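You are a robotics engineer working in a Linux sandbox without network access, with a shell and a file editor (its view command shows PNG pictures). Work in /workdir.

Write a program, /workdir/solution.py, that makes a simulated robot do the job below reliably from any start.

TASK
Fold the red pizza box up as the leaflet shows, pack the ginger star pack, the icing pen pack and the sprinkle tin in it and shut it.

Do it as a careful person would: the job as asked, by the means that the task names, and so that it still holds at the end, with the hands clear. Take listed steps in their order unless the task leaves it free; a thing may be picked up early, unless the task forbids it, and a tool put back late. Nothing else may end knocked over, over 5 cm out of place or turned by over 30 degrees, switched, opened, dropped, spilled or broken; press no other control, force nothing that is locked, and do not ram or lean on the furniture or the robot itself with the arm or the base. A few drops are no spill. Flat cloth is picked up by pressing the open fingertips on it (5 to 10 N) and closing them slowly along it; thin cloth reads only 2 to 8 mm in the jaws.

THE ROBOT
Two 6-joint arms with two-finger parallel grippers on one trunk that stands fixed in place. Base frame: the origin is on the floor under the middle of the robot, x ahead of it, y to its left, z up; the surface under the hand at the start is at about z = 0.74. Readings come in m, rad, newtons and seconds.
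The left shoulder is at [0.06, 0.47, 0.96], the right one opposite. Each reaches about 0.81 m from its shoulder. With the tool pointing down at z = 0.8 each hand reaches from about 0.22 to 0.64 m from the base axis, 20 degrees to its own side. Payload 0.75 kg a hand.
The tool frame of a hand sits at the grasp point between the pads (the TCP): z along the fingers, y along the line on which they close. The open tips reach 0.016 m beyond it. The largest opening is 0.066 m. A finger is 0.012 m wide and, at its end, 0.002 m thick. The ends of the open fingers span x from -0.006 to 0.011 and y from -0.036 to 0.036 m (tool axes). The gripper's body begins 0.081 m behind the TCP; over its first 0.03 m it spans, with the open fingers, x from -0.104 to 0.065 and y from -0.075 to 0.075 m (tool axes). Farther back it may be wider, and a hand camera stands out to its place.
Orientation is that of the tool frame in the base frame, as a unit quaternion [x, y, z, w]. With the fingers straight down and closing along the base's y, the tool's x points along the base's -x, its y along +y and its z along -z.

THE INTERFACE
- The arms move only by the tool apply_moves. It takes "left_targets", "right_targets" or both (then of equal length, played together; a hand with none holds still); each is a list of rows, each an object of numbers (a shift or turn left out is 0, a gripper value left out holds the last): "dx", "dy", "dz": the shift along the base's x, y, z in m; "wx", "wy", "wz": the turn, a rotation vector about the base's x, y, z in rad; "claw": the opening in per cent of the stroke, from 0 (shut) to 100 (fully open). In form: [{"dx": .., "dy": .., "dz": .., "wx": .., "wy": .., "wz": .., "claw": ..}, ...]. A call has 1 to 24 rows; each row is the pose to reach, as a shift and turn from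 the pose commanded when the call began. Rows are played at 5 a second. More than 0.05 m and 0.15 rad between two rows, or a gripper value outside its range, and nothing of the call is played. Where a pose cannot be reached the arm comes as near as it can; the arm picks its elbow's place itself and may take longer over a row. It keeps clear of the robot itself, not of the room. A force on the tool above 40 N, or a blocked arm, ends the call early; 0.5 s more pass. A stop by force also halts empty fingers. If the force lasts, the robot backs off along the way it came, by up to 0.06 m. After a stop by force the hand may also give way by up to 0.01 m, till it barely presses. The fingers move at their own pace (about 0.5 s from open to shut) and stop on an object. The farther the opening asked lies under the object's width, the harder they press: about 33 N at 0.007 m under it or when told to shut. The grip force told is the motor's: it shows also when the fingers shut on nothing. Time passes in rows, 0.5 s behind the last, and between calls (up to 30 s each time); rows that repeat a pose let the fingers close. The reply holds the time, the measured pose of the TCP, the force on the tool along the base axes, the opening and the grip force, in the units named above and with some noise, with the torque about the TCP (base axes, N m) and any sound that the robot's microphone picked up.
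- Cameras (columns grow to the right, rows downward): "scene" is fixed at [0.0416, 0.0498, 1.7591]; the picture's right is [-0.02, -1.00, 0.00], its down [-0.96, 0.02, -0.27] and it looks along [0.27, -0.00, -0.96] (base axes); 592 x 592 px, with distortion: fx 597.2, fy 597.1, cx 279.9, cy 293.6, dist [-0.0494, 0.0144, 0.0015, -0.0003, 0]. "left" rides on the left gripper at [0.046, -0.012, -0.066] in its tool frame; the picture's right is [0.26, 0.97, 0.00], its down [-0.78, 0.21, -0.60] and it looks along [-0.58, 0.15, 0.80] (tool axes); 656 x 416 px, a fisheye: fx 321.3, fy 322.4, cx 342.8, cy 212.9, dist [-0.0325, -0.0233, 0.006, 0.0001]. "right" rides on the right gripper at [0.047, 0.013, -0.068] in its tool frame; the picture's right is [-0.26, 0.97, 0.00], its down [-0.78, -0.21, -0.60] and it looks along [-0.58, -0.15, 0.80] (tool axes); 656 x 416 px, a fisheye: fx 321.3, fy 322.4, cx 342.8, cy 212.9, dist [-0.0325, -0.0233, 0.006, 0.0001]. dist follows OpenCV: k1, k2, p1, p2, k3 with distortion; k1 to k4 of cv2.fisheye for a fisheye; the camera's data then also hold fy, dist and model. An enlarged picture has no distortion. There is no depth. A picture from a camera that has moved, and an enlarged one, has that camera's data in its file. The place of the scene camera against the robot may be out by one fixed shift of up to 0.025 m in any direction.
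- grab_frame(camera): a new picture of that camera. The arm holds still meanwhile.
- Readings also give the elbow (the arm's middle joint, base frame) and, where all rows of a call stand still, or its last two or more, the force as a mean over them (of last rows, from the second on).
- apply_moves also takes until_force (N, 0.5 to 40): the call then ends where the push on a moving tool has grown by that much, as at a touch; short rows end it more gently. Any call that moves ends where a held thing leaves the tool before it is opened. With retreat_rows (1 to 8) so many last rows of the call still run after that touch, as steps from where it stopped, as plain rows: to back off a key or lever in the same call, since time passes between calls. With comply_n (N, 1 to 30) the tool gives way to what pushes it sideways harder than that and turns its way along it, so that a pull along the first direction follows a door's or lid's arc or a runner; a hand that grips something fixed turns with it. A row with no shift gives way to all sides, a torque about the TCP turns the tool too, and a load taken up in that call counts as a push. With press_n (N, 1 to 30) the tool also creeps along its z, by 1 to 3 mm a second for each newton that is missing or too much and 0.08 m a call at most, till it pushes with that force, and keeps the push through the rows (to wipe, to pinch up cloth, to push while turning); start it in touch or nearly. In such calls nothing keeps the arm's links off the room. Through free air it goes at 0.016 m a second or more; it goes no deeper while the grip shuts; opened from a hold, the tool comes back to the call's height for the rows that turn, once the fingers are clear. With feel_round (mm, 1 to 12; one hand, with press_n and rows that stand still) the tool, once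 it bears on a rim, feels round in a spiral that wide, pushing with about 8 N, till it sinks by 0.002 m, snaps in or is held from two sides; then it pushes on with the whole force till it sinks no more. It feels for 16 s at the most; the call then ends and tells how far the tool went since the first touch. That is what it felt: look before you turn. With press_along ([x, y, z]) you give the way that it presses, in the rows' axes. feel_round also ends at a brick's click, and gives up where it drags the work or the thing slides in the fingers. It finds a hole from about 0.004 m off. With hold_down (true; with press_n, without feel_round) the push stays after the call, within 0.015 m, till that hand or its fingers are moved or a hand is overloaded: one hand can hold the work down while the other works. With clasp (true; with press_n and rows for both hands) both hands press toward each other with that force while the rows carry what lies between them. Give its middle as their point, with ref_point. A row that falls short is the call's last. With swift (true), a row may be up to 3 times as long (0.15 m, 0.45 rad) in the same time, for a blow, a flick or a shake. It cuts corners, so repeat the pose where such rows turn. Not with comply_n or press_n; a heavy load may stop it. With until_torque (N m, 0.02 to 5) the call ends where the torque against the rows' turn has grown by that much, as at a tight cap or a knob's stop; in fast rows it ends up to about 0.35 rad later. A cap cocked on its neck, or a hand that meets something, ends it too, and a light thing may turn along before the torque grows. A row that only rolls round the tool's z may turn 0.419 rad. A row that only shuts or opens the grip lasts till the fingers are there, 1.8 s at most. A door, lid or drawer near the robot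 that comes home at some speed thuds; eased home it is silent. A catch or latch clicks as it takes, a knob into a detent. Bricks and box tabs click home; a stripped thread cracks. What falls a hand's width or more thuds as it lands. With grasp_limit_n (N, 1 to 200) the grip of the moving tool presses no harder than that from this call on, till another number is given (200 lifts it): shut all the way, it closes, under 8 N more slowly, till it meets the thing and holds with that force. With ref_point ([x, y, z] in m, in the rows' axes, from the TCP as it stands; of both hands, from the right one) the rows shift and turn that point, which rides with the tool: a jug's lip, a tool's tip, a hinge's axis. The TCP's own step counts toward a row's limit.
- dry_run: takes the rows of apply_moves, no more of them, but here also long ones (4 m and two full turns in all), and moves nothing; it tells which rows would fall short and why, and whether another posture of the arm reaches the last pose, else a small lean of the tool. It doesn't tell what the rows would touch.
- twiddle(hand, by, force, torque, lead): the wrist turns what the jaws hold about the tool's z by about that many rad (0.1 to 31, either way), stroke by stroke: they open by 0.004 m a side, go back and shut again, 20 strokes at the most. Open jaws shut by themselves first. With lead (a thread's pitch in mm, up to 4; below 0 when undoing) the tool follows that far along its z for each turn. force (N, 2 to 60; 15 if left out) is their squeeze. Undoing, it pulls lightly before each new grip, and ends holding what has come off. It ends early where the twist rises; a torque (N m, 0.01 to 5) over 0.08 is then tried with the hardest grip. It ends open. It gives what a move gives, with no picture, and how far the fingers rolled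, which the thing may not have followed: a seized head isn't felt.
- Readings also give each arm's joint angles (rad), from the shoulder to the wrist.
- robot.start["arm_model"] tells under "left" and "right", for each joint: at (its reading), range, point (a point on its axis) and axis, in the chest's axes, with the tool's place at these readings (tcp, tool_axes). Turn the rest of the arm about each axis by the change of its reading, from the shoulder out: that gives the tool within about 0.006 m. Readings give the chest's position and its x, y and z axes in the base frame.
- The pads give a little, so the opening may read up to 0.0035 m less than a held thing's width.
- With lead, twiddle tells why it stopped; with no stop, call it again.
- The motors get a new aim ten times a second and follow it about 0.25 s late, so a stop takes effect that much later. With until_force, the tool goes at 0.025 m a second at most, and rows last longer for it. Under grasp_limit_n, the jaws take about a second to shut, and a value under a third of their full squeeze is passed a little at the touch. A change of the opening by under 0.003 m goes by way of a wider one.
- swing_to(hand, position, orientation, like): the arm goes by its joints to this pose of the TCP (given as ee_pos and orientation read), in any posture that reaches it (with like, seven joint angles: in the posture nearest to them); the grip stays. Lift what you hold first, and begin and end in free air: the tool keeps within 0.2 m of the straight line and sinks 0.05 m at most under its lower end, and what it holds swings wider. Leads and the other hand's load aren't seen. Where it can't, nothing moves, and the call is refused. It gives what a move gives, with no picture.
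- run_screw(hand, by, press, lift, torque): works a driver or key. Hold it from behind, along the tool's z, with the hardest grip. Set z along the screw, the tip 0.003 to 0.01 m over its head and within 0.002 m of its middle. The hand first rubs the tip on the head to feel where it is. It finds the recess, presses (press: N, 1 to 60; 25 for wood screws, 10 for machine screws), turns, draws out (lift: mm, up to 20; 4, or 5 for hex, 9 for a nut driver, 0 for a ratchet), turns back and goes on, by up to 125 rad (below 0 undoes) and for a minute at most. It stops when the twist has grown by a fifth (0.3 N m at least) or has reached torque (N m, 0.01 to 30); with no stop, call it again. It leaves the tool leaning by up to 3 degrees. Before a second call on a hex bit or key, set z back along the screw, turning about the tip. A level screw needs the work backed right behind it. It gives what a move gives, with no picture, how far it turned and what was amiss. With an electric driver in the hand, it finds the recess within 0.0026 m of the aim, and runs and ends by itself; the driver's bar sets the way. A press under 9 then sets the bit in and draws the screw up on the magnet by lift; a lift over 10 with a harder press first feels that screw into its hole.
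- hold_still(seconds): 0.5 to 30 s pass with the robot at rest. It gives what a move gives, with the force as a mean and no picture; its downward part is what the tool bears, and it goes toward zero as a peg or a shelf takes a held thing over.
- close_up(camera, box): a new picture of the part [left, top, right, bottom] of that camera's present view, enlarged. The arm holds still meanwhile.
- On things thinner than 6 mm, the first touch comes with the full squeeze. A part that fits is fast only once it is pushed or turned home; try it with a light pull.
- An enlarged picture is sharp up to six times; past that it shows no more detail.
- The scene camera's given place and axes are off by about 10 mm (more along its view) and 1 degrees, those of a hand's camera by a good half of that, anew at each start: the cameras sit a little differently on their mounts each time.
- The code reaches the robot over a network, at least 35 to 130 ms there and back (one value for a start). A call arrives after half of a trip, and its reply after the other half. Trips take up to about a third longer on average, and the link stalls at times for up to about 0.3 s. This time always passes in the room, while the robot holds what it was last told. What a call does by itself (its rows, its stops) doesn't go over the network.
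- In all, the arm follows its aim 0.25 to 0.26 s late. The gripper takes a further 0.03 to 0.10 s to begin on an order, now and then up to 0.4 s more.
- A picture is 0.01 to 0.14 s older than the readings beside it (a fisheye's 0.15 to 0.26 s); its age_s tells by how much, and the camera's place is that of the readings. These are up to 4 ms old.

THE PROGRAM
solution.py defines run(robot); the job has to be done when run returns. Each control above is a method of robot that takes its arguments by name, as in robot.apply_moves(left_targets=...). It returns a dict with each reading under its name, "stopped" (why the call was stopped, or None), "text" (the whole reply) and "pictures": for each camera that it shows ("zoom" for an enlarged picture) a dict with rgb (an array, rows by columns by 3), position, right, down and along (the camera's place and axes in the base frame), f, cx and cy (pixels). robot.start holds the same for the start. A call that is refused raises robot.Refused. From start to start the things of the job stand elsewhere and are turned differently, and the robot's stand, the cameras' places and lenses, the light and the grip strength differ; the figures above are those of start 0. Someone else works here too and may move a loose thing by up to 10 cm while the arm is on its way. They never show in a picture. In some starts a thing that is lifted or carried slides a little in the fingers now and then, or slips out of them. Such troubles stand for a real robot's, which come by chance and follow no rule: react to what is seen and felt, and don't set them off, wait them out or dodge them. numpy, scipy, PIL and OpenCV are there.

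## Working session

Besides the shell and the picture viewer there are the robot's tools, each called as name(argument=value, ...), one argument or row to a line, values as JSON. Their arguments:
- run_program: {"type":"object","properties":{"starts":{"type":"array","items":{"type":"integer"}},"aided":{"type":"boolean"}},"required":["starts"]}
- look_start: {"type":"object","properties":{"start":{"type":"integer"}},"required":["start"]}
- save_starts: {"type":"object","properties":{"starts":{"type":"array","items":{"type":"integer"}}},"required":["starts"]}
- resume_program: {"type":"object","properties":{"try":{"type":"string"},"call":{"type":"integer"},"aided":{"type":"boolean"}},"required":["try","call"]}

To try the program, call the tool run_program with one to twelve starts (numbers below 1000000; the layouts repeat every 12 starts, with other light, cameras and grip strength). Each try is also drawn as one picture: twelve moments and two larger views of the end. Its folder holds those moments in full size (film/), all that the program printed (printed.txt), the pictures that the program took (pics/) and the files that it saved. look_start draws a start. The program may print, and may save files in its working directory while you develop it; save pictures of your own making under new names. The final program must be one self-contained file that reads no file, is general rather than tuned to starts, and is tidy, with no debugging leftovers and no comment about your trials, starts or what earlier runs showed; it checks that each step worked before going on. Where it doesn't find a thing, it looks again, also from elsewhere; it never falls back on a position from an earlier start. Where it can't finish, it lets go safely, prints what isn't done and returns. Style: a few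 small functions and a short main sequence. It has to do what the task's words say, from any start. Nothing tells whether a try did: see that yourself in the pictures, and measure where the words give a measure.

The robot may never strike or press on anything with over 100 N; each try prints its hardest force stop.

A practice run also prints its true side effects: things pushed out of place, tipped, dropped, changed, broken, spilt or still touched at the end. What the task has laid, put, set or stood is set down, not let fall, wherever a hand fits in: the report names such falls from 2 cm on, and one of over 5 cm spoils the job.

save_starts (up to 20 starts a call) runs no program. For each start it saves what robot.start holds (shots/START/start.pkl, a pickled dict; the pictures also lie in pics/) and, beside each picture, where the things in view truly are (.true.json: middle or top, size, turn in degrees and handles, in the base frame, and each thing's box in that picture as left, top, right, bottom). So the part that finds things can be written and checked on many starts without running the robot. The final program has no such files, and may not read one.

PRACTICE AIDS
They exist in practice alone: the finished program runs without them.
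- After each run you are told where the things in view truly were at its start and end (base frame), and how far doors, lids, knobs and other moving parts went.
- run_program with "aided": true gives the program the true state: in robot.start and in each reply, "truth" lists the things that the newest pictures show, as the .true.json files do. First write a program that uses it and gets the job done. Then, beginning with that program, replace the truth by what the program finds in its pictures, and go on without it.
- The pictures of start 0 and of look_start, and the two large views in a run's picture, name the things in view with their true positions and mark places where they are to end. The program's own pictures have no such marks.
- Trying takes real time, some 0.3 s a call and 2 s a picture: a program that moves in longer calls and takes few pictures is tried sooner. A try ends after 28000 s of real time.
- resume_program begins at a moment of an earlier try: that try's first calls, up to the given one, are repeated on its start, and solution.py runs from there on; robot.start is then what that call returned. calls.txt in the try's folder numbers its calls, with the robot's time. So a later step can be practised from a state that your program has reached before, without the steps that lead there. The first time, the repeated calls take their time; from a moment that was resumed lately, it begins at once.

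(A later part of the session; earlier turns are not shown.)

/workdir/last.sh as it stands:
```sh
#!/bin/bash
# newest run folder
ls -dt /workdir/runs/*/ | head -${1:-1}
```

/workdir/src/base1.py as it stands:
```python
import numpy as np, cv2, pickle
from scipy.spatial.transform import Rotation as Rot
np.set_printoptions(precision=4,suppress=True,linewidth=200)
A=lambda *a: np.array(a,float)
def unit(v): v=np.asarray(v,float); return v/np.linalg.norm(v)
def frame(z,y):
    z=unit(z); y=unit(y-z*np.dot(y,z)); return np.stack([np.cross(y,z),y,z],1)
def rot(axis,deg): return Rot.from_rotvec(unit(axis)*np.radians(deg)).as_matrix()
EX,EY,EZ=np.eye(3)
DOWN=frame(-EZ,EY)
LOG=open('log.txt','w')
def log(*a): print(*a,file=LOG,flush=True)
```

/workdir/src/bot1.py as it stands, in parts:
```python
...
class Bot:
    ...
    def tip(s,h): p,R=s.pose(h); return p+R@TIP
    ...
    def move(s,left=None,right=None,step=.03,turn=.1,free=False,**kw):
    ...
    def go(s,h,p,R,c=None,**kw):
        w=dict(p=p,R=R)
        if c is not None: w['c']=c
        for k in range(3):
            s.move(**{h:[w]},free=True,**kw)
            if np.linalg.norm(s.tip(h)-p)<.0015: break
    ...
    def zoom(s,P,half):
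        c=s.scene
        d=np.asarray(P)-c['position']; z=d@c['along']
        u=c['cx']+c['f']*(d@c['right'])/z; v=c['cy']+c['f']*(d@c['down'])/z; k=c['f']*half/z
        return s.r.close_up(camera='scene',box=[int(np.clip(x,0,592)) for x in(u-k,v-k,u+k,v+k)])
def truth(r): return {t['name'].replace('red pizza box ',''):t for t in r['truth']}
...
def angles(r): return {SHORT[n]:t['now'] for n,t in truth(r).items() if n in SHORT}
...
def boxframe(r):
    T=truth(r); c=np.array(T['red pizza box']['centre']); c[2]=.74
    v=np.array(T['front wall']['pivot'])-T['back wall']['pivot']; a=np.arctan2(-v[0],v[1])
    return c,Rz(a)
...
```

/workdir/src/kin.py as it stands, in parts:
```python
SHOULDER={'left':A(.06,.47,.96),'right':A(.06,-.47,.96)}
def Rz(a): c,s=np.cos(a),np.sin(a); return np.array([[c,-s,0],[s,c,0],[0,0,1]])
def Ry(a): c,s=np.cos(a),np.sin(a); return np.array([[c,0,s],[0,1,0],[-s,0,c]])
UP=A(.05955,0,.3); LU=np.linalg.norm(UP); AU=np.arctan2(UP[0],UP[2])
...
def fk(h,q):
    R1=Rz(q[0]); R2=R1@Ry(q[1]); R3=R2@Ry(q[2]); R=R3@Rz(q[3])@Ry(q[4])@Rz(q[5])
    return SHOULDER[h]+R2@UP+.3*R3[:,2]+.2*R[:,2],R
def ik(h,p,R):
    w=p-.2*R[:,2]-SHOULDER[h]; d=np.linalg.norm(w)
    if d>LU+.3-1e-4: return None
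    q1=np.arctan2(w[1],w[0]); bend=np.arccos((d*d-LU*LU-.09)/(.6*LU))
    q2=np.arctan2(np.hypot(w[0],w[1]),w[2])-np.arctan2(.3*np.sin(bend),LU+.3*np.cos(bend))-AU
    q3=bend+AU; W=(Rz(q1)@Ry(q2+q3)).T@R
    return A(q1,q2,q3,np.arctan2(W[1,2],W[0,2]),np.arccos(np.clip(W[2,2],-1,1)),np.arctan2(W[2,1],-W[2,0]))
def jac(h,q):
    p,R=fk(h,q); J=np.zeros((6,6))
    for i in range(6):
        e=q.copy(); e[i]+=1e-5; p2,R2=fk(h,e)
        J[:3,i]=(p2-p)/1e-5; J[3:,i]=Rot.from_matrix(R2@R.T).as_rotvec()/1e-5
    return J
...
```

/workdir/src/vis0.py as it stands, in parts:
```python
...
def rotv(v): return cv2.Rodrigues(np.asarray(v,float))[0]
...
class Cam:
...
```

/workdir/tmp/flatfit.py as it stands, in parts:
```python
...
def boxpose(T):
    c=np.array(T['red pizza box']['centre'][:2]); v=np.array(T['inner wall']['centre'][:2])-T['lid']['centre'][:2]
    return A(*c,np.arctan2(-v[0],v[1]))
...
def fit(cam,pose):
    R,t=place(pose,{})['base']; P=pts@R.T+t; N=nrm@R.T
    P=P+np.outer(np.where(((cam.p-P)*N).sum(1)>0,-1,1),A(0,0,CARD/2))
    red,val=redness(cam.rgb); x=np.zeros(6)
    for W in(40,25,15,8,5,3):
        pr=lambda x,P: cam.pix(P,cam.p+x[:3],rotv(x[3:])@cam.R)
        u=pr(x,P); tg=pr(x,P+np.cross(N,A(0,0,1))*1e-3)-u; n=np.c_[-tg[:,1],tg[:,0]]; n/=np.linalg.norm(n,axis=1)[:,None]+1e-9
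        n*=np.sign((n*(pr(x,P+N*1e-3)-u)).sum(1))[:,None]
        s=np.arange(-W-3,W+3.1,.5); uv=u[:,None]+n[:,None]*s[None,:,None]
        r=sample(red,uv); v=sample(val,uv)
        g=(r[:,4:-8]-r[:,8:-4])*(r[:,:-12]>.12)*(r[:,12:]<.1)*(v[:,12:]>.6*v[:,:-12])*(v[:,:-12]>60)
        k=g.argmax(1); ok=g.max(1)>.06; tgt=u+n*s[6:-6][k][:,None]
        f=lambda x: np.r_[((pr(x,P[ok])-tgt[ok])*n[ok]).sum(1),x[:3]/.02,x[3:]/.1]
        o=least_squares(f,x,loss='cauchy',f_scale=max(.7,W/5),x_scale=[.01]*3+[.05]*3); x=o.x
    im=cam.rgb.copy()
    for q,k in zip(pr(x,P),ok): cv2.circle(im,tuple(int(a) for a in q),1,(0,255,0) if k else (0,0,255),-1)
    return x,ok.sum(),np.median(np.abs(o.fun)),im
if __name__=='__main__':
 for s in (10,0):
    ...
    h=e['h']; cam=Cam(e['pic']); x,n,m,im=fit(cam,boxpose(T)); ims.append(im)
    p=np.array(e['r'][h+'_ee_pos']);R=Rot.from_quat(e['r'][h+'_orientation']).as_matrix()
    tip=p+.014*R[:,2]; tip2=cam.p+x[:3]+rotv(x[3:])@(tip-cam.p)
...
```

View /workdir/tmp/m.png

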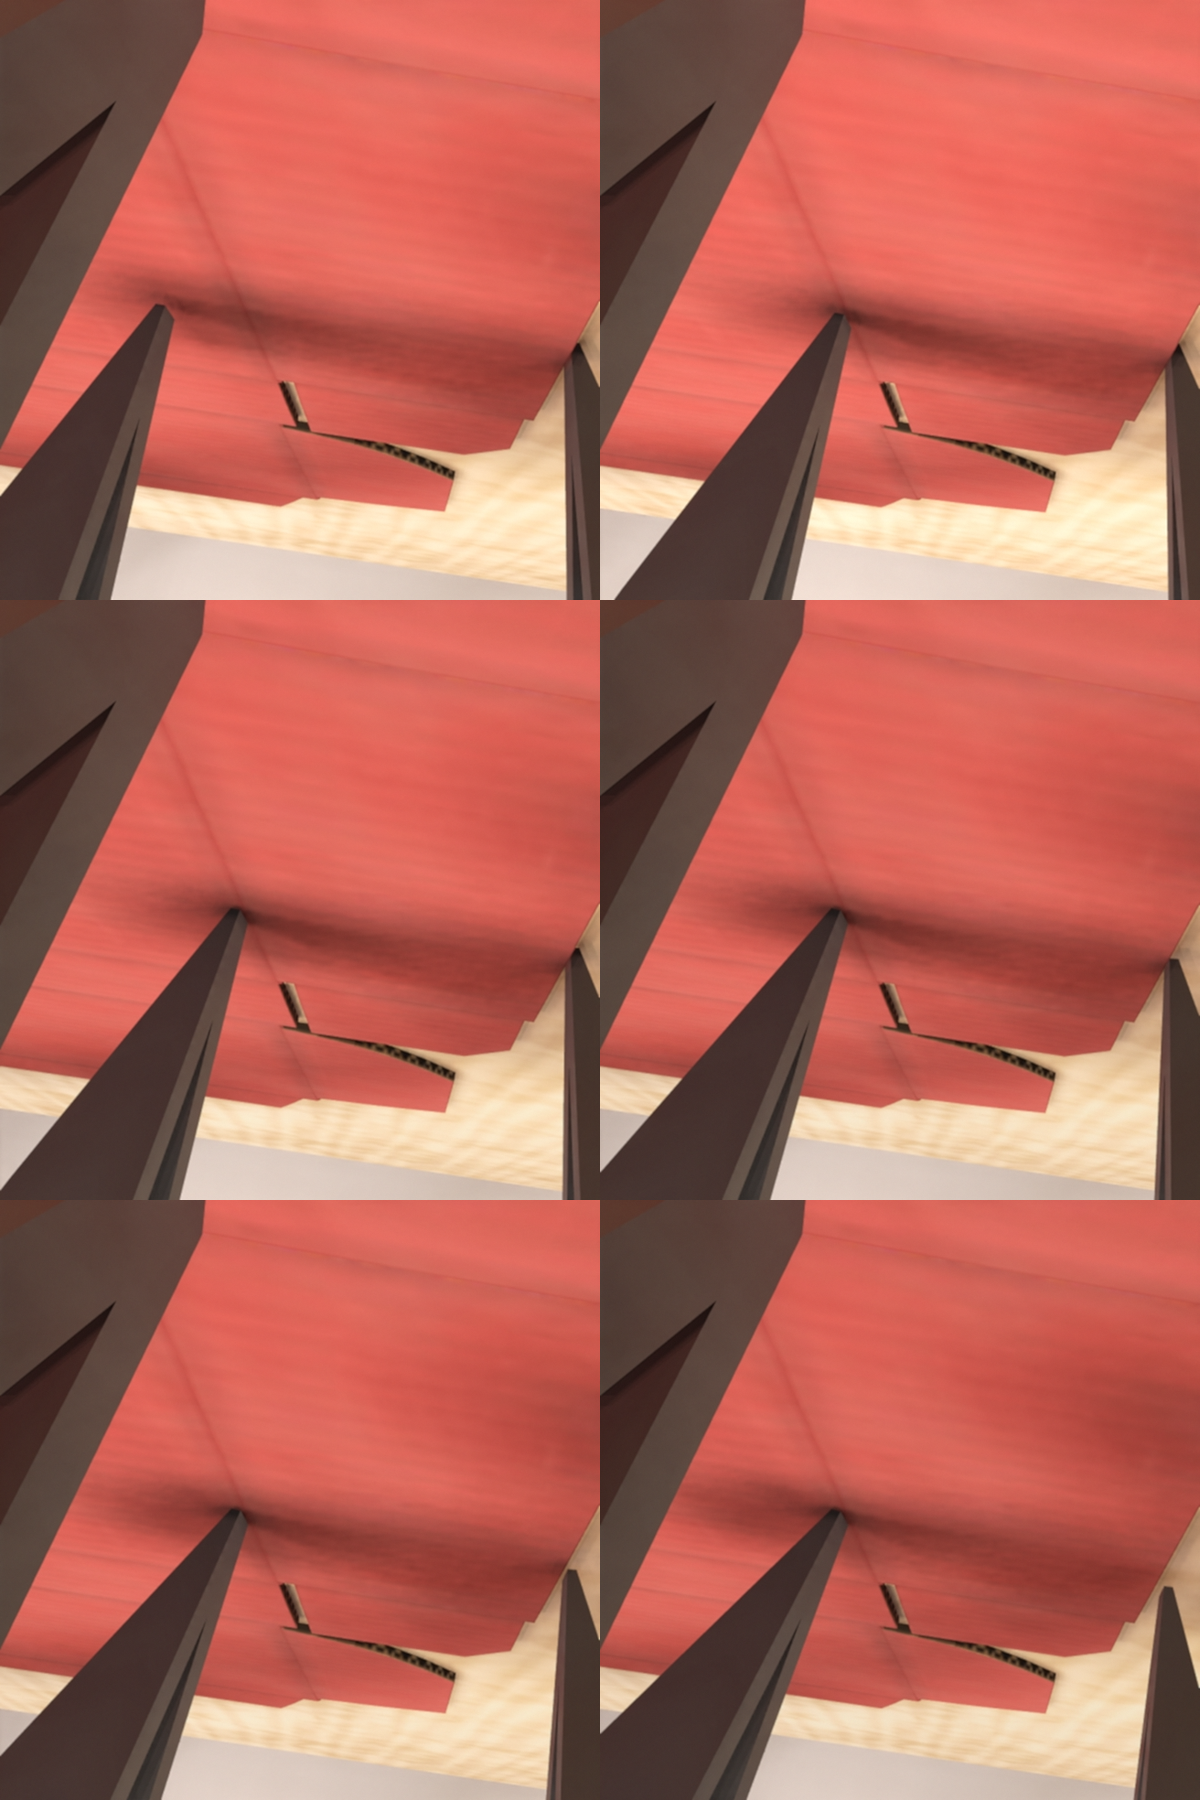

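```bash
cd /workdir
cat > src/e4.py <<'EOF'
def run(robot):
    b=Bot(robot); h='right'
    def look(): return robot.grab_frame(camera='scene')
    def trial(G,F,lift=10,n=4):
        c,B=boxframe(look()); W=lambda x,y,z: c+B@A(x,y,z)/1e3
        X,Y=B[:,0],B[:,1]; V=frame(-EZ,-X)
        def pose(p,side,w,a,**k):
            Ra=rot(Y,-a)@V
            return dict(p=p+side*Ra[:,1]*(w/2),R=Ra,**k)
        b.go(h,pose(W(146,0,25),1,.066,-7)['p'],rot(Y,7)@V,100)
        b.move(right=[pose(W(146,0,-4),1,.066,-7,n=4)])
        po=b.tip(h)-b.pose(h)[1][:,1]*.033
        b.move(right=[pose(po,1,.066,-7,F=-EZ*4),pose(po-X*.012,1,.066,-7,F=-EZ*4,n=4)])
        po=b.tip(h)-b.pose(h)[1][:,1]*.033; c1=truth(look())['red pizza box']['centre']
        b.move(right=[pose(po,1,.066,-2,F=-EZ*F,n=3)])
        pi=b.tip(h)+b.pose(h)[1][:,1]*.033
        b.move(right=[pose(pi,-1,.066,-2,F=-EZ*F,c=0,n=1),dict(F=-EZ*F,n=6)],grasp_limit_n=G); w1=b.last[h+'_grip_width']
        b.move(right=[pose(pi,-1,w1,lift,F=-EZ*F,n=n)]); w2=b.last[h+'_grip_width']
        r=b.zoom(W(100,0,0),.1); a1=angles(r).get('side+')
        robot.hold_still(seconds=4); r=b.zoom(W(100,0,0),.1); a2=angles(r).get('side+')
        log((G,F),'w %.1f %.1f'%(w1*1e3,w2*1e3),b.last[h+'_gripper_force'],a1,a2,c,c1,truth(r)['red pizza box']['centre'],po,pi)
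        b.move(right=[pose(pi,-1,w2,0,F=-EZ*F,n=3)]); b.move(right=[dict(c=100,F=-EZ*3,n=3)],grasp_limit_n=200); b.move(right=[dict(p=b.tip(h)+EZ*.03)],free=True)
    for G,F in((4,20),(6,20),(8,20),(10,20),(14,20),(6,12),(4,12),(10,28)): trial(G,F)
EOF
cat src/base1.py src/kin.py src/bot1.py src/e4.py > solution.py
```

```text
(no output)
```

run_program(
  starts=[0],
  aided=true,
)

```text
start 0: the program crashed; ended at 63 s after 49 calls; force stops 1, the hardest at 40 N; side effects: none; picture: runs/017_start0/film.png
truly, at the start (base frame, m): red pizza box middle [0.315, -0.044, 0.741], turned -179.0 degrees; ginger star pack middle [0.548, 0.277, 0.753], turned -11.0 degrees; red pizza box inside top [0.315, -0.046, 0.743], turned -179.0 degrees; icing pen pack middle [0.316, 0.277, 0.75], turned -98.0 degrees; sprinkle tin middle [0.231, 0.228, 0.753], turned -39.0 degrees; red pizza box left side middle [0.423, -0.041, 0.741], turned to -0.0 degrees (shut 90.0, open 0.0); red pizza box front wall middle [0.312, 0.069, 0.741], turned to -0.0 degrees (shut 90.0, open 0.0); red pizza box left front ear middle [0.42, 0.071, 0.741], turned to -0.0 degrees (shut 90.0, open 0.0); red pizza box wall top middle [0.311, 0.099, 0.741], turned to -0.0 degrees (shut 90.0, open 0.0); red pizza box back wall middle [0.317, -0.157, 0.741], turned to -0.0 degrees (shut 90.0, open 0.0); red pizza box right side middle [0.206, -0.046, 0.741], turned to -0.0 degrees (shut 90.0, open 0.0); red pizza box left back ear middle [0.425, -0.154, 0.741], turned to 0.0 degrees (shut 90.0, open 0.0); red pizza box inner wall middle [0.311, 0.129, 0.741], turned to -0.0 degrees (shut 90.0, open 0.0); red pizza box right front ear middle [0.204, 0.066, 0.741], turned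 to -0.0 degrees (shut 90.0, open 0.0); red pizza box right back ear middle [0.209, -0.159, 0.741], turned to 0.0 degrees (shut 90.0, open 0.0); red pizza box lid middle [0.32, -0.265, 0.741], turned to 0.0 degrees (shut 90.0, open 0.0)
truly, at the end (base frame, m): red pizza box middle [0.375, -0.036, 0.741], turned 177.0 degrees; ginger star pack middle [0.548, 0.277, 0.753], turned -11.0 degrees; red pizza box inside top [0.375, -0.038, 0.743], turned 177.0 degrees; icing pen pack middle [0.316, 0.277, 0.75], turned -98.0 degrees; sprinkle tin middle [0.231, 0.228, 0.753], turned -39.0 degrees; red pizza box left side middle [0.483, -0.041, 0.742], turned to 0.4 degrees (shut 90.0, open 0.0); red pizza box back wall middle [0.37, -0.149, 0.741], turned to 0.0 degrees (shut 90.0, open 0.0); red pizza box left back ear middle [0.478, -0.154, 0.742], turned to 0.4 degrees (shut 90.0, open 0.0); red pizza box front wall middle [0.38, 0.077, 0.742], turned to 0.0 degrees (shut 90.0, open 0.0); red pizza box left front ear middle [0.488, 0.071, 0.742], turned to 0.2 degrees (shut 90.0, open 0.0); red pizza box wall top middle [0.381, 0.107, 0.742], turned to 0.0 degrees (shut 90.0, open 0.0); red pizza box right side middle [0.267, -0.031, 0.742], turned to 0.2 degrees (shut 90.0, open 0.0); red pizza box inner wall middle [0.383, 0.136, 0.742], turned to 0.0 degrees (shut 90.0, open 0.0); red pizza box right back ear middle [0.262, -0.144, 0.742], turned to 0.3 degrees (shut 90.0, open 0.0); red pizza box right front ear middle [0.272, 0.081, 0.742], turned to 0.4 degrees (shut 90.0, open 0.0); red pizza box lid middle [0.365, -0.257, 0.741], turned to -0.0 degrees (shut 90.0, open 0.0)
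truly, parts that move: red pizza box left side turns from 90 (shut) to 0 (open) degrees: -0 at the start, -0 to 1.3 on the way, 0.4 at the end; red pizza box front wall turns from 90 (shut) to 0 (open) degrees: -0 at the start, -0 to 0.2 on the way, 0 at the end; red pizza box left front ear turns from 90 (shut) to 0 (open) degrees: -0 at the start, -0 to 0.2 on the way, 0.2 at the end; red pizza box wall top turns from 90 (shut) to 0 (open) degrees: -0 at the start, -0 to -0 on the way, 0 at the end; red pizza box back wall turns from 90 (shut) to 0 (open) degrees: -0 at the start, -0 to 0.2 on the way, 0 at the end; red pizza box right side turns from 90 (shut) to 0 (open) degrees: -0 at the start, -0 to 0.2 on the way, 0.2 at the end; red pizza box left back ear turns from 90 (shut) to 0 (open) degrees: 0 at the start, 0 to 0.4 on the way, 0.4 at the end; red pizza box inner wall turns from 90 (shut) to 0 (open) degrees: -0 at the start, -0 to -0 on the way, 0 at the end
Traceback (most recent call last):
  File "solution.py", line 139, in run
    for G,F in((4,20),(6,20),(8,20),(10,20),(14,20),(6,12),(4,12),(10,28)): trial(G,F)
                                                                            ~~~~~^^^^^
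  File "solution.py", line 126, in trial
    b.go(h,pose(W(146,0,25),1,.066,-7)['p'],rot(Y,7)@V,100)
    ~~~~^^^^^^^^^^^^^^^^^^^^^^^^^^^^^^^^^^^^^^^^^^^^^^^^^^^
  File "solution.py", line 91, in go
    s.move(**{h:[w]},free=True,**kw)
    ~~~~~~^^^^^^^^^^^^^^^^^^^^^^^^^^
  File "solution.py", line 68, in move
    P={h:s.path(h,w,step,turn) for h,w in(('left',left),('right',right)) if w}
         ~~~~~~^^^^^^^^^^^^^^^
  File "solution.py", line 61, in path
    if q is None: raise RuntimeError(f'unreachable {h} {pi}')
                  ^^^^^^^^^^^^^^^^^^^^^^^^^^^^^^^^^^^^^^^^^^^
RuntimeError: unreachable right [ 0.4881 -0.0412  0.769 ]
```

```bash
cd /workdir; D=$(./last.sh); cat $D/log.txt
```

```text
(4, 20) w 63.6 41.4 0.0 1.3 1.2 [ 0.315 -0.044  0.74 ] [0.315, -0.044, 0.741] [0.327, -0.042, 0.741] [ 0.4534 -0.0473  0.7407] [ 0.3871 -0.0497  0.743 ]
ODD [('stopped in row 2 (right hand)', 'the force on the tool passed its limit at 40 N (the readings are from after the stop); the commanded pose is now the measured one')]
STOP stopped in row 2 (right hand): the force on the tool passed its limit at 40 N (the reading
ODD [('right hand out of reach, approached as far as the arm can', 'row 1 (row 1: joint 2 at its end (1 is at the shoulder); short by 0.008 m and 0.017 rad)')]
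ODD [('right hand out of reach, approached as far as the arm can', 'row 4 (row 4: joint 2 at its end (1 is at the shoulder); short by 0.008 m and 0.0 rad)')]
(6, 20) w 42.1 9.4 0.1 0.1 0.0 [ 0.338 -0.038  0.74 ] [0.337, -0.038, 0.742] [0.31, -0.052, 0.741] [ 0.4608 -0.035   0.7444] [ 0.3901 -0.042   0.7453]
(8, 20) w 65.3 51.7 0.0 0.1 0.1 [ 0.329 -0.044  0.74 ] [0.329, -0.044, 0.741] [0.341, -0.044, 0.741] [ 0.4661 -0.0498  0.7408] [ 0.3984 -0.0508  0.743 ]
```

```bash
cd /workdir
cat > src/e4.py <<'EOF'
def run(robot):
    b=Bot(robot); h='right'
    def look(): return robot.grab_frame(camera='scene')
    def trial(F,plan,gap=6):
        c,B=boxframe(look()); W=lambda x,y,z: c+B@A(x,y,z)/1e3
        X,Y=B[:,0],B[:,1]; V=frame(-EZ,-X)
        def pose(p,side,w,a,**k):
            Ra=rot(Y,-a)@V
            return dict(p=p+side*Ra[:,1]*(w/2),R=Ra,**k)
        b.go(h,pose(W(134.7+gap,0,20),1,.066,-3)['p'],rot(Y,3)@V,100)
        b.move(right=[pose(W(134.7+gap,0,-3),1,.066,-3,n=4)])
        po=b.tip(h)-b.pose(h)[1][:,1]*.033
        b.move(right=[pose(po,1,.066,-3,F=-EZ*F,n=3)])
        pi=b.tip(h)+b.pose(h)[1][:,1]*.033
        out=[]
        for seg in plan:
            b.move(right=[pose(pi+X*x/1e3,-1,(w+2.5)/1e3,a,F=-EZ*F,c=w/.66,n=n) for x,w,a,n in seg])
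            r=b.zoom(W(100,0,0),.1); out.append((round(b.last[h+'_grip_width']*1e3,1),b.last[h+'_gripper_force'],angles(r).get('side+')))
        robot.hold_still(seconds=4); r=b.zoom(W(100,0,0),.1); a2=angles(r).get('side+')
        log(F,plan,out,a2,c,truth(r)['red pizza box']['centre'])
        b.move(right=[dict(F=-EZ*F*.5,c=100,n=2)]); b.move(right=[dict(p=b.tip(h)+EZ*.03)],free=True)
        log('  after',angles(b.zoom(W(100,0,0),.1)).get('side+'))
    trial(20,[[(1,57,-3,5),(4,52,10,5)]])
    trial(20,[[(1,57,-3,3),(4,52,10,3)]])
    trial(26,[[(0,57,-3,5),(2,52,10,5)]])
    trial(14,[[(0,58,-3,5),(2,53,10,5)]])
    trial(20,[[(0,56,-3,5),(2,50,10,5)]])
    trial(20,[[(1,57,-3,5),(4,52,10,5),(5,48,25,4),(5,46,40,4)]])
EOF
cat src/base1.py src/kin.py src/bot1.py src/e4.py > solution.py
```

```text
(no output)
```

run_program(
  starts=[0],
  aided=true,
)

```text
start 0: the program ran to its end; ended at 96 s after 77 calls; force stops 0; side effects: none; picture: runs/018_start0/film.png
truly, at the start (base frame, m): red pizza box middle [0.315, -0.044, 0.741], turned -179.0 degrees; ginger star pack middle [0.548, 0.277, 0.753], turned -11.0 degrees; red pizza box inside top [0.315, -0.046, 0.743], turned -179.0 degrees; icing pen pack middle [0.316, 0.277, 0.75], turned -98.0 degrees; sprinkle tin middle [0.231, 0.228, 0.753], turned -39.0 degrees; red pizza box left side middle [0.423, -0.041, 0.741], turned to -0.0 degrees (shut 90.0, open 0.0); red pizza box front wall middle [0.312, 0.069, 0.741], turned to -0.0 degrees (shut 90.0, open 0.0); red pizza box left front ear middle [0.42, 0.071, 0.741], turned to -0.0 degrees (shut 90.0, open 0.0); red pizza box wall top middle [0.311, 0.099, 0.741], turned to -0.0 degrees (shut 90.0, open 0.0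); red pizza box back wall middle [0.317, -0.157, 0.741], turned to -0.0 degrees (shut 90.0, open 0.0); red pizza box right side middle [0.206, -0.046, 0.741], turned to -0.0 degrees (shut 90.0, open 0.0); red pizza box left back ear middle [0.425, -0.154, 0.741], turned to 0.0 degrees (shut 90.0, open 0.0); red pizza box inner wall middle [0.311, 0.129, 0.741], turned to -0.0 degrees (shut 90.0, open 0.0); red pizza box right front ear middle [0.204, 0.066, 0.741], turned to -0.0 degrees (shut 90.0, open 0.0); red pizza box right back ear middle [0.209, -0.159, 0.741], turned to 0.0 degrees (shut 90.0, open 0.0); red pizza box lid middle [0.32, -0.265, 0.741], turned to 0.0 degrees (shut 90.0, open 0.0)
truly, at the end (base frame, m): red pizza box middle [0.244, -0.074, 0.742], turned 178.0 degrees; ginger star pack middle [0.548, 0.277, 0.753], turned -11.0 degrees; red pizza box inside top [0.244, -0.076, 0.743], turned 178.0 degrees; icing pen pack middle [0.316, 0.277, 0.75], turned -98.0 degrees; sprinkle tin middle [0.231, 0.228, 0.753], turned -39.0 degrees; red pizza box left side middle [0.352, -0.078, 0.742], turned to 0.3 degrees (shut 90.0, open 0.0); red pizza box left front ear middle [0.356, 0.035, 0.742], turned to 0.7 degrees (shut 90.0, open 0.0); red pizza box left back ear middle [0.349, -0.19, 0.742], turned to 1.0 degrees (shut 90.0, open 0.0); red pizza box front wall middle [0.248, 0.039, 0.742], turned to 0.2 degrees (shut 90.0, open 0.0); red pizza box back wall middle [0.241, -0.187, 0.742], turned to -0.0 degrees (shut 90.0, open 0.0); red pizza box wall top middle [0.249, 0.069, 0.742], turned to -0.0 degrees (shut 90.0, open 0.0); red pizza box inner wall middle [0.25, 0.098, 0.742], turned to -0.0 degrees (shut 90.0, open 0.0); red pizza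 box left lid wing middle [0.335, -0.302, 0.742], turned to 0.2 degrees (shut 90.0, open 0.0); red pizza box lid middle [0.237, -0.295, 0.741], turned to 0.0 degrees (shut 90.0, open 0.0); red pizza box lid flap middle [0.234, -0.399, 0.742], turned to 0.0 degrees (shut 90.0, open 0.0); leaflet middle [0.718, -0.056, 0.873], turned -91.0 degrees
truly, parts that move: red pizza box left side turns from 90 (shut) to 0 (open) degrees: -0 at the start, -0 to 13 on the way, 0.3 at the end; red pizza box front wall turns from 90 (shut) to 0 (open) degrees: -0 at the start, -0 to 0.8 on the way, 0.2 at the end; red pizza box left front ear turns from 90 (shut) to 0 (open) degrees: -0 at the start, -0 to 1 on the way, 0.7 at the end; red pizza box wall top turns from 90 (shut) to 0 (open) degrees: -0 at the start, -0 to -0 on the way, -0 at the end; red pizza box back wall turns from 90 (shut) to 0 (open) degrees: -0 at the start, -0 to 0.1 on the way, -0 at the end; red pizza box right side turns from 90 (shut) to 0 (open) degrees: -0 at the start, -0 to 0.1 on the way, 0.1 at the end; red pizza box left back ear turns from 90 (shut) to 0 (open) degrees: 0 at the start, 0 to 1.2 on the way, 1 at the end; red pizza box inner wall turns from 90 (shut) to 0 (open) degrees: -0 at the start, -0 to -0 on the way, -0 at the end
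```

```bash
cd /workdir; D=$(./last.sh); cat $D/log.txt
```

```text
20 [[(1, 57, -3, 5), (4, 52, 10, 5)]] [(56.0, 12.7, 12.7)] 12.7 [ 0.315 -0.044  0.74 ] [0.308, -0.047, 0.741]
  after 0.1
20 [[(1, 57, -3, 3), (4, 52, 10, 3)]] [(50.8, 0.1, 0.7)] 0.7 [ 0.301 -0.05   0.74 ] [0.3, -0.051, 0.741]
  after 0.7
26 [[(0, 57, -3, 5), (2, 52, 10, 5)]] [(50.8, 0.1, 0.9)] 0.8 [ 0.294 -0.054  0.74 ] [0.289, -0.055, 0.741]
  after 0.8
14 [[(0, 58, -3, 5), (2, 53, 10, 5)]] [(52.5, 0.0, 0.0)] 0.0 [ 0.279 -0.059  0.74 ] [0.275, -0.06, 0.741]
  after 0.1
20 [[(0, 56, -3, 5), (2, 50, 10, 5)]] [(54.9, 11.7, 13.0)] 13.0 [ 0.268 -0.063  0.74 ] [0.264, -0.065, 0.741]
  after 0.1
20 [[(1, 57, -3, 5), (4, 52, 10, 5), (5, 48, 25, 4), (5, 46, 40, 4)]] [(44.2, 0.1, 0.1)] 0.1 [ 0.257 -0.067  0.74 ] [0.249, -0.07, 0.741]
  after 0.3
```

```bash
cd /workdir
cat > tmp/cal1.py <<'EOF'
exec(open('tmp/flatfit.py').read().split("if __name__")[0].replace("return x,ok.sum(),np.median(np.abs(o.fun)),im","return x,ok.sum(),np.median(np.abs(o.fun)),o.jac[:-6]"))
T,lg=pickle.load(open('runs/006_start10/log.pkl','rb')); D=[]
for e in lg:
    if 'pic' not in e: continue
    h=e['h']; cam=Cam(e['pic']); x,n,m,J=fit(cam,boxpose(T))
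    p=np.array(e['r'][h+'_ee_pos']);R=Rot.from_quat(e['r'][h+'_orientation']).as_matrix()
    D.append(dict(h=h,q=ik(h,p,R),p=p,R=R,cp=cam.p+x[:3],cR=rotv(x[3:])@cam.R,n=n,m=m,C=np.linalg.inv(J.T@J),Mp=R.T@(cam.p-p),MR=R.T@cam.R))
pickle.dump(D,open('tmp/D.pkl','wb'))
for d in D: print(d['h'],d['n'],round(d['m'],2),d['q'].round(2),(np.sqrt(np.diag(d['C']))*1e3).round(1))
EOF
python3 tmp/cal1.py
```

```text
right 107 0.01 [ 0.72  0.75  1.29  0.19  1.28 -0.04] [1.9 1.  0.4 2.  6.8 2.3]
right 118 0.1 [0.65 0.91 1.02 0.5  1.42 1.27] [0.8 0.5 0.2 1.7 2.9 1.6]
right 90 0.09 [ 0.62  0.63  1.26 -0.16  1.41  0.2 ] [ 2.4  2.8  1.2 10.4 10.5  5.6]
right 154 0.07 [ 0.88  0.29  2.02 -0.31  0.5   0.3 ] [1.4 1.3 1.5 2.2 7.2 3.3]
right 181 0.3 [ 0.95  0.52  1.56 -0.26  0.87  1.6 ] [0.8 0.5 0.3 1.2 2.5 1.5]
right 174 0.38 [ 0.88  0.63  1.35 -0.01  1.15  1.36] [0.7 0.5 0.3 1.3 2.4 1.3]
right 169 0.45 [ 0.69  0.77  0.98 -0.02  1.37  1.45] [1.2 0.5 0.8 2.7 3.9 1.5]
right 157 0.15 [0.88 0.58 1.49 0.03 1.13 0.28] [0.9 0.5 0.7 1.1 4.3 1.7]
right 144 0.4 [ 0.69  0.72  1.32 -0.07  1.03  1.65] [1.2 0.3 0.8 2.8 3.9 2.6]
right 188 0.43 [0.79 0.54 1.35 0.01 1.22 1.08] [1.  0.5 0.3 1.3 3.7 1. ]
right 87 0.05 [ 0.78  0.81  1.12 -0.04  1.1   0.48] [ 3.2  1.   3.8  8.5 19.2  8. ]
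right 173 0.47 [0.9  0.54 1.44 0.04 0.84 1.15] [1.1 0.9 0.3 1.8 3.9 1.4]
right 180 0.04 [0.36 0.64 1.33 0.47 1.35 0.7 ] [1.1 0.6 0.4 2.1 4.2 1. ]
right 101 0.03 [ 0.78  0.42  1.57 -0.13  1.32  1.16] [2.4 1.9 1.2 5.4 7.1 5.1]
left 153 0.02 [-1.01  0.84  0.88 -0.14  1.35 -1.58] [1.  0.8 0.5 1.9 3.7 1.7]
left 90 0.2 [-0.99  0.77  1.3   0.5   0.44 -0.27] [2.  1.2 0.9 3.6 4.  5.7]
left 54 0.06 [-0.93  0.92  0.98  0.36  1.15 -0.35] [  8.3  10.3  17.9  25.3 108.3  40.5]
left 121 0.04 [-0.89  0.61  1.55 -0.44  0.61 -1.69] [1.4 0.6 0.3 2.1 5.8 2.6]
left 37 0.33 [-0.9   0.84  1.08  0.29  1.39 -1.18] [ 3.4  2.   1.9 10.1 23.9 17.7]
left 135 0.07 [-0.89  0.36  1.83 -0.22  0.43 -1.4 ] [1.5 0.5 0.7 2.3 6.  1.7]
left 156 0.08 [-0.9   0.79  0.9  -0.19  1.44 -1.44] [1.  0.7 0.4 2.  3.6 1.2]
left 56 0.06 [-0.86  0.98  0.79  0.19  1.5  -0.5 ] [ 2.5  2.9  1.3 14.1 14.3 13.4]
left 203 0.07 [-0.86  0.52  1.66  0.01  0.96  0.32] [0.5 0.2 0.5 1.  2.6 1.2]
left 61 0.08 [-0.73  0.51  1.67  0.25  0.5  -2.08] [ 2.7  3.9  0.6 22.9 15.7  3.5]
left 155 0.43 [-0.94  0.99  0.79 -0.35  1.46 -0.3 ] [1.2 1.  0.9 1.8 5.5 1.8]
left 121 0.04 [-0.8   0.76  1.14 -0.39  1.31 -0.81] [0.8 0.4 0.4 1.3 3.4 1.4]
left 91 0.04 [-0.7   0.65  1.23 -0.16  1.44 -1.6 ] [2.  1.8 0.3 8.3 8.3 2.7]
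left 93 0.08 [-0.76  0.71  1.26 -0.11  1.32 -1.84] [1.  0.9 0.2 5.3 4.7 1.8]
```

```bash
cd /workdir; cat > tmp/cal2.py <<'EOF'
exec(open('src/base0.py').read()+open('src/kin.py').read()+open('src/vis0.py').read())
from scipy.optimize import least_squares
import pickle
D=pickle.load(open('tmp/D.pkl','rb'))
def grav(h,q):
    # rough gravity torques
    def U(q):
        R1=Rz(q[0]); R2=R1@Ry(q[1]); R3=R2@Ry(q[2]); R=R3@Rz(q[3])@Ry(q[4])@Rz(q[5])
        e=R2@UP; w=e+.3*R3[:,2]
        return 9.81*(.9*e[2]*.7+1.1*(e+.15*R3[:,2])[2]+.9*(w+R@A(.01,0,.09))[2])
    return np.array([(U(q+1e-4*np.eye(6)[i])-U(q))/1e-4 for i in range(6)])
for h in('right','left'):
  E=[d for d in D if d['h']==h]
  for d in E: d['g']=grav(h,d['q'])
  for name,use in(('offs',[]),('+flex',[0]),('+gain',[1]),('+base',[2]),('+back',[3]),('all',[0,1,2,3])):
    def res(x,raw=False):
        out=[];rw=[]
        for d in E:
            q=d['q']+x[:6]+(0 in use)*x[12:18]*d['g']+(1 in use)*x[18:24]*(d['q']-np.mean([e['q'] for e in E],0))+(3 in use)*x[30:36]*np.tanh(d['g']/.05)
            p,R=fk(h,q)
            if 2 in use: Q=rotv(x[27:30]); p=SHOULDER[h]+Q@(p-SHOULDER[h])+x[24:27]; R=Q@R
            cp=p+R@(d['Mp']+x[6:9]); cR=R@rotv(x[9:12])@d['MR']
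            e=np.r_[d['cp']-cp,Rot.from_matrix(d['cR']@cR.T).as_rotvec()]
            L=np.linalg.cholesky(np.linalg.inv(d['C']*1.0+np.diag([.0003**2]*3+[.001**2]*3)))
            out+=list(L.T@e); rw.append(np.r_[e[:3]+np.cross(e[3:],p-cp),e[3:]])
        if raw: return np.array(rw)
        return np.r_[out,x[:6]/.04,x[6:9]/.004,x[9:12]/.008,x[12:18]/.02,x[18:24]/.03,x[24:27]/.005,x[27:30]/.01,x[30:36]/.02]
    o=least_squares(res,np.zeros(36),x_scale=.01,loss='soft_l1',f_scale=2); r=res(o.x,True)*1e3
    good=[i for i,d in enumerate(E) if d['n']>100]
    print(h,name,'cost %.0f'%o.cost,'rms',np.sqrt((r[good]**2).mean(0)).round(1),'dq',(o.x[:6]*1e3).round(0),'M',(o.x[6:12]*1e3).round(1))
    if use: print('      ',*[(o.x[12+6*u:18+6*u]*1e3).round(1) for u in use])
  print(r.round(1))
EOF
python3 tmp/cal2.py
```

```text
right offs cost 85 rms [0.6 1.2 0.6 2.6 3.  2.5] dq [-10.   7.  -9.  -6.  33. -45.] M [-8.4  0.2 -0.7 -1.5 -0.6 -1.2]
right +flex cost 65 rms [0.6 1.2 0.3 3.3 2.4 1.4] dq [ -9.  25. -15.  -8.  32. -43.] M [-8.6 -0.4 -2.1 -3.  -1.2 -0.9]
       [  0.    1.5  -1.3  14.4   2.1 -15.1]
right +gain cost 58 rms [0.6 0.9 0.3 3.5 2.5 2.1] dq [ -8.  13. -13.  -8.  32. -42.] M [-8.4 -0.8 -3.  -4.  -0.2 -1. ]
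       [-5.9 -7.3  3.1  9.3  2.4 -1.4]
right +base cost 22 rms [0.4 0.4 0.3 1.9 2.3 1.1] dq [ -0.   4.   8.  -5.  29. -36.] M [-7.8 -1.2 -0.8 -6.1 -2.4 -1.5]
       [ 7.1 -0.3  0.6  2.8 -4.2 -0. ]
right +back cost 82 rms [0.6 1.2 0.6 2.8 3.2 2.5] dq [-10.   5.  -7.  -6.  33. -44.] M [-8.5  0.3 -0.4 -1.5 -0.1 -1.2]
       [ 0.  -1.1  1.6  0.5 -0.8 -2.7]
right all cost 18 rms [0.4 0.4 0.3 1.6 2.3 1. ] dq [  1.  -0.   7.  -6.  30. -34.] M [-7.9 -1.  -0.6 -5.9 -2.4 -1.3]
       [-0.  -0.9  0.7  3.4 -0.5  0. ] [ 3.8 -6.8  0.7 -1.3  2.   0.3] [ 7.1 -1.   0.6  6.4 -6.8  0.1] [ 0.   0.  -1.7 -0.  -0.5 -1.8]
[[-1.   0.  -0.1  1.2 -6.1  1. ]
 [ 0.2 -0.1 -0.2 -0.4  2.6 -1. ]
 [ 1.8 -3.9  2.7 23.1 18.6 10.3]
 [ 0.3 -0.7 -0.1  1.1  0.7  1.4]
 [ 0.6 -0.1  0.1 -0.1  1.  -1.3]
 [ 0.3 -0.1 -0.1  0.8  1.2  0. ]
 [-0.4  0.2  0.7  2.  -0.4  1.5]
 [-0.1  0.3  0.1 -1.  -1.   1.5]
 [-0.3  0.1 -0.1 -0.7 -1.7  0.2]
 [ 0.2  0.1 -0.1 -0.4  0.2  0.6]
 [-3.9  1.2  6.7 15.4 12.6 13.1]
 [-0.   0.2 -0.3 -0.5 -0.6 -0.3]
 [-0.6 -0.3  0.2  1.  -3.7 -0.2]
 [ 0.1  1.  -0.4 -4.3  0.2  0.8]]
left offs cost 194 rms [1.4 0.7 0.9 1.6 8.3 1.1] dq [  7. -11.  17. -27. -28.  11.] M [-6.3 -2.   9.2  8.2 -4.4  0.9]
left +flex cost 182 rms [1.2 0.7 0.7 1.8 7.3 1.5] dq [  6. -23.  17. -25. -28.  10.] M [-6.3 -2.   9.7  8.8 -4.5  0.8]
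       [-0.  -1.  -0.4  3.7 -3.4 10.5]
left +gain cost 178 rms [1.2 0.7 0.7 1.8 7.8 1.7] dq [  6. -12.  19. -26. -30.  11.] M [-6.3 -2.1  9.2  7.3 -5.   0.9]
       [ 3.   3.3 -2.1  5.5 -1.7  1.1]
left +base cost 140 rms [0.4 0.2 0.4 1.  2.4 0.6] dq [  9.   8.   0. -29. -25.  15.] M [-7.2 -1.9  8.2  7.1 -2.4  0.8]
       [ -6.    0.8  -1.4  -1.9 -14.2   0.6]
left +back cost 192 rms [1.4 0.8 0.9 1.6 8.6 1.6] dq [  6.  -8.  13. -26. -28.  11.] M [-6.3 -2.1  8.7  8.3 -5.2  0.9]
       [ 0.   1.9 -3.2  1.4  0.3  1. ]
left all cost 137 rms [0.4 0.3 0.3 0.9 2.  0.5] dq [  9.   8.   3. -29. -26.  15.] M [-7.3 -2.1  8.7  7.3 -1.9  0.8]
       [ 0.   0.5 -0.  -7.6 -2.6  0.2] [ 1.2  4.3 -0.2  3.4  0.9 -0. ] [ -5.6   0.4  -1.6  -2.6 -13.8   0.6] [-0.  -2.  -0.7  0.7 -0.6  2. ]
[[ -0.6  -0.1  -0.1   0.3  -2.2   0.1]
 [-20.9  -7.5   7.9  60.2 -35.7  77.3]
 [ -0.2  -1.9   3.2   1.2  23.6   5. ]
 [  0.    0.1   0.4  -0.4  -0.4   0.3]
 [ 14.4  11.3 -19.7  33.3  41.3  44.3]
 [  0.7   0.2   0.3   0.5   2.3   0.5]
 [  0.3  -0.5   0.    1.6   1.5   0.7]
 [  0.5  -0.2   0.2  -3.1   6.7   7.8]
 [ -0.1  -0.1  -0.5  -0.   -2.1   0.4]
 [ -0.2   1.   -1.  -13.6   2.6  -0.4]
 [ -0.    0.5   0.3  -1.2   2.1  -0.6]
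 [ -0.1   0.3  -0.2  -0.9  -2.2  -0.8]
 [ -0.5   1.1  -0.3  -5.7  -2.8  -0.6]
 [  0.3   0.4  -0.1  -4.7   0.9  -1. ]]
```

```bash
cd /workdir
python3 - <<'EOF'
import cv2,numpy as np,pickle,json
T,lg=pickle.load(open('runs/006_start10/log.pkl','rb'))
ims=[]
m=np.max([e['pic']['rgb'] for e in lg if 'pic' in e and e['h']=='right'],0).astype(np.uint8)
a=cv2.imread('runs/012_start0/pics/008_right.png')
def crop(im,x,y): 
    c=cv2.resize(im[y:y+110,x:x+130],None,fx=4,fy=4,interpolation=cv2.INTER_CUBIC)
    return (255*(c/255.)**.55).astype(np.uint8)
top=np.hstack([crop(a,160,155),crop(a,440,105)])
cv2.imwrite('tmp/m.png',np.vstack([top,cv2.resize(m[60:360,80:600,::-1],None,fx=2,fy=2)[:420]]))
EOF
```

```text
(no output)
```

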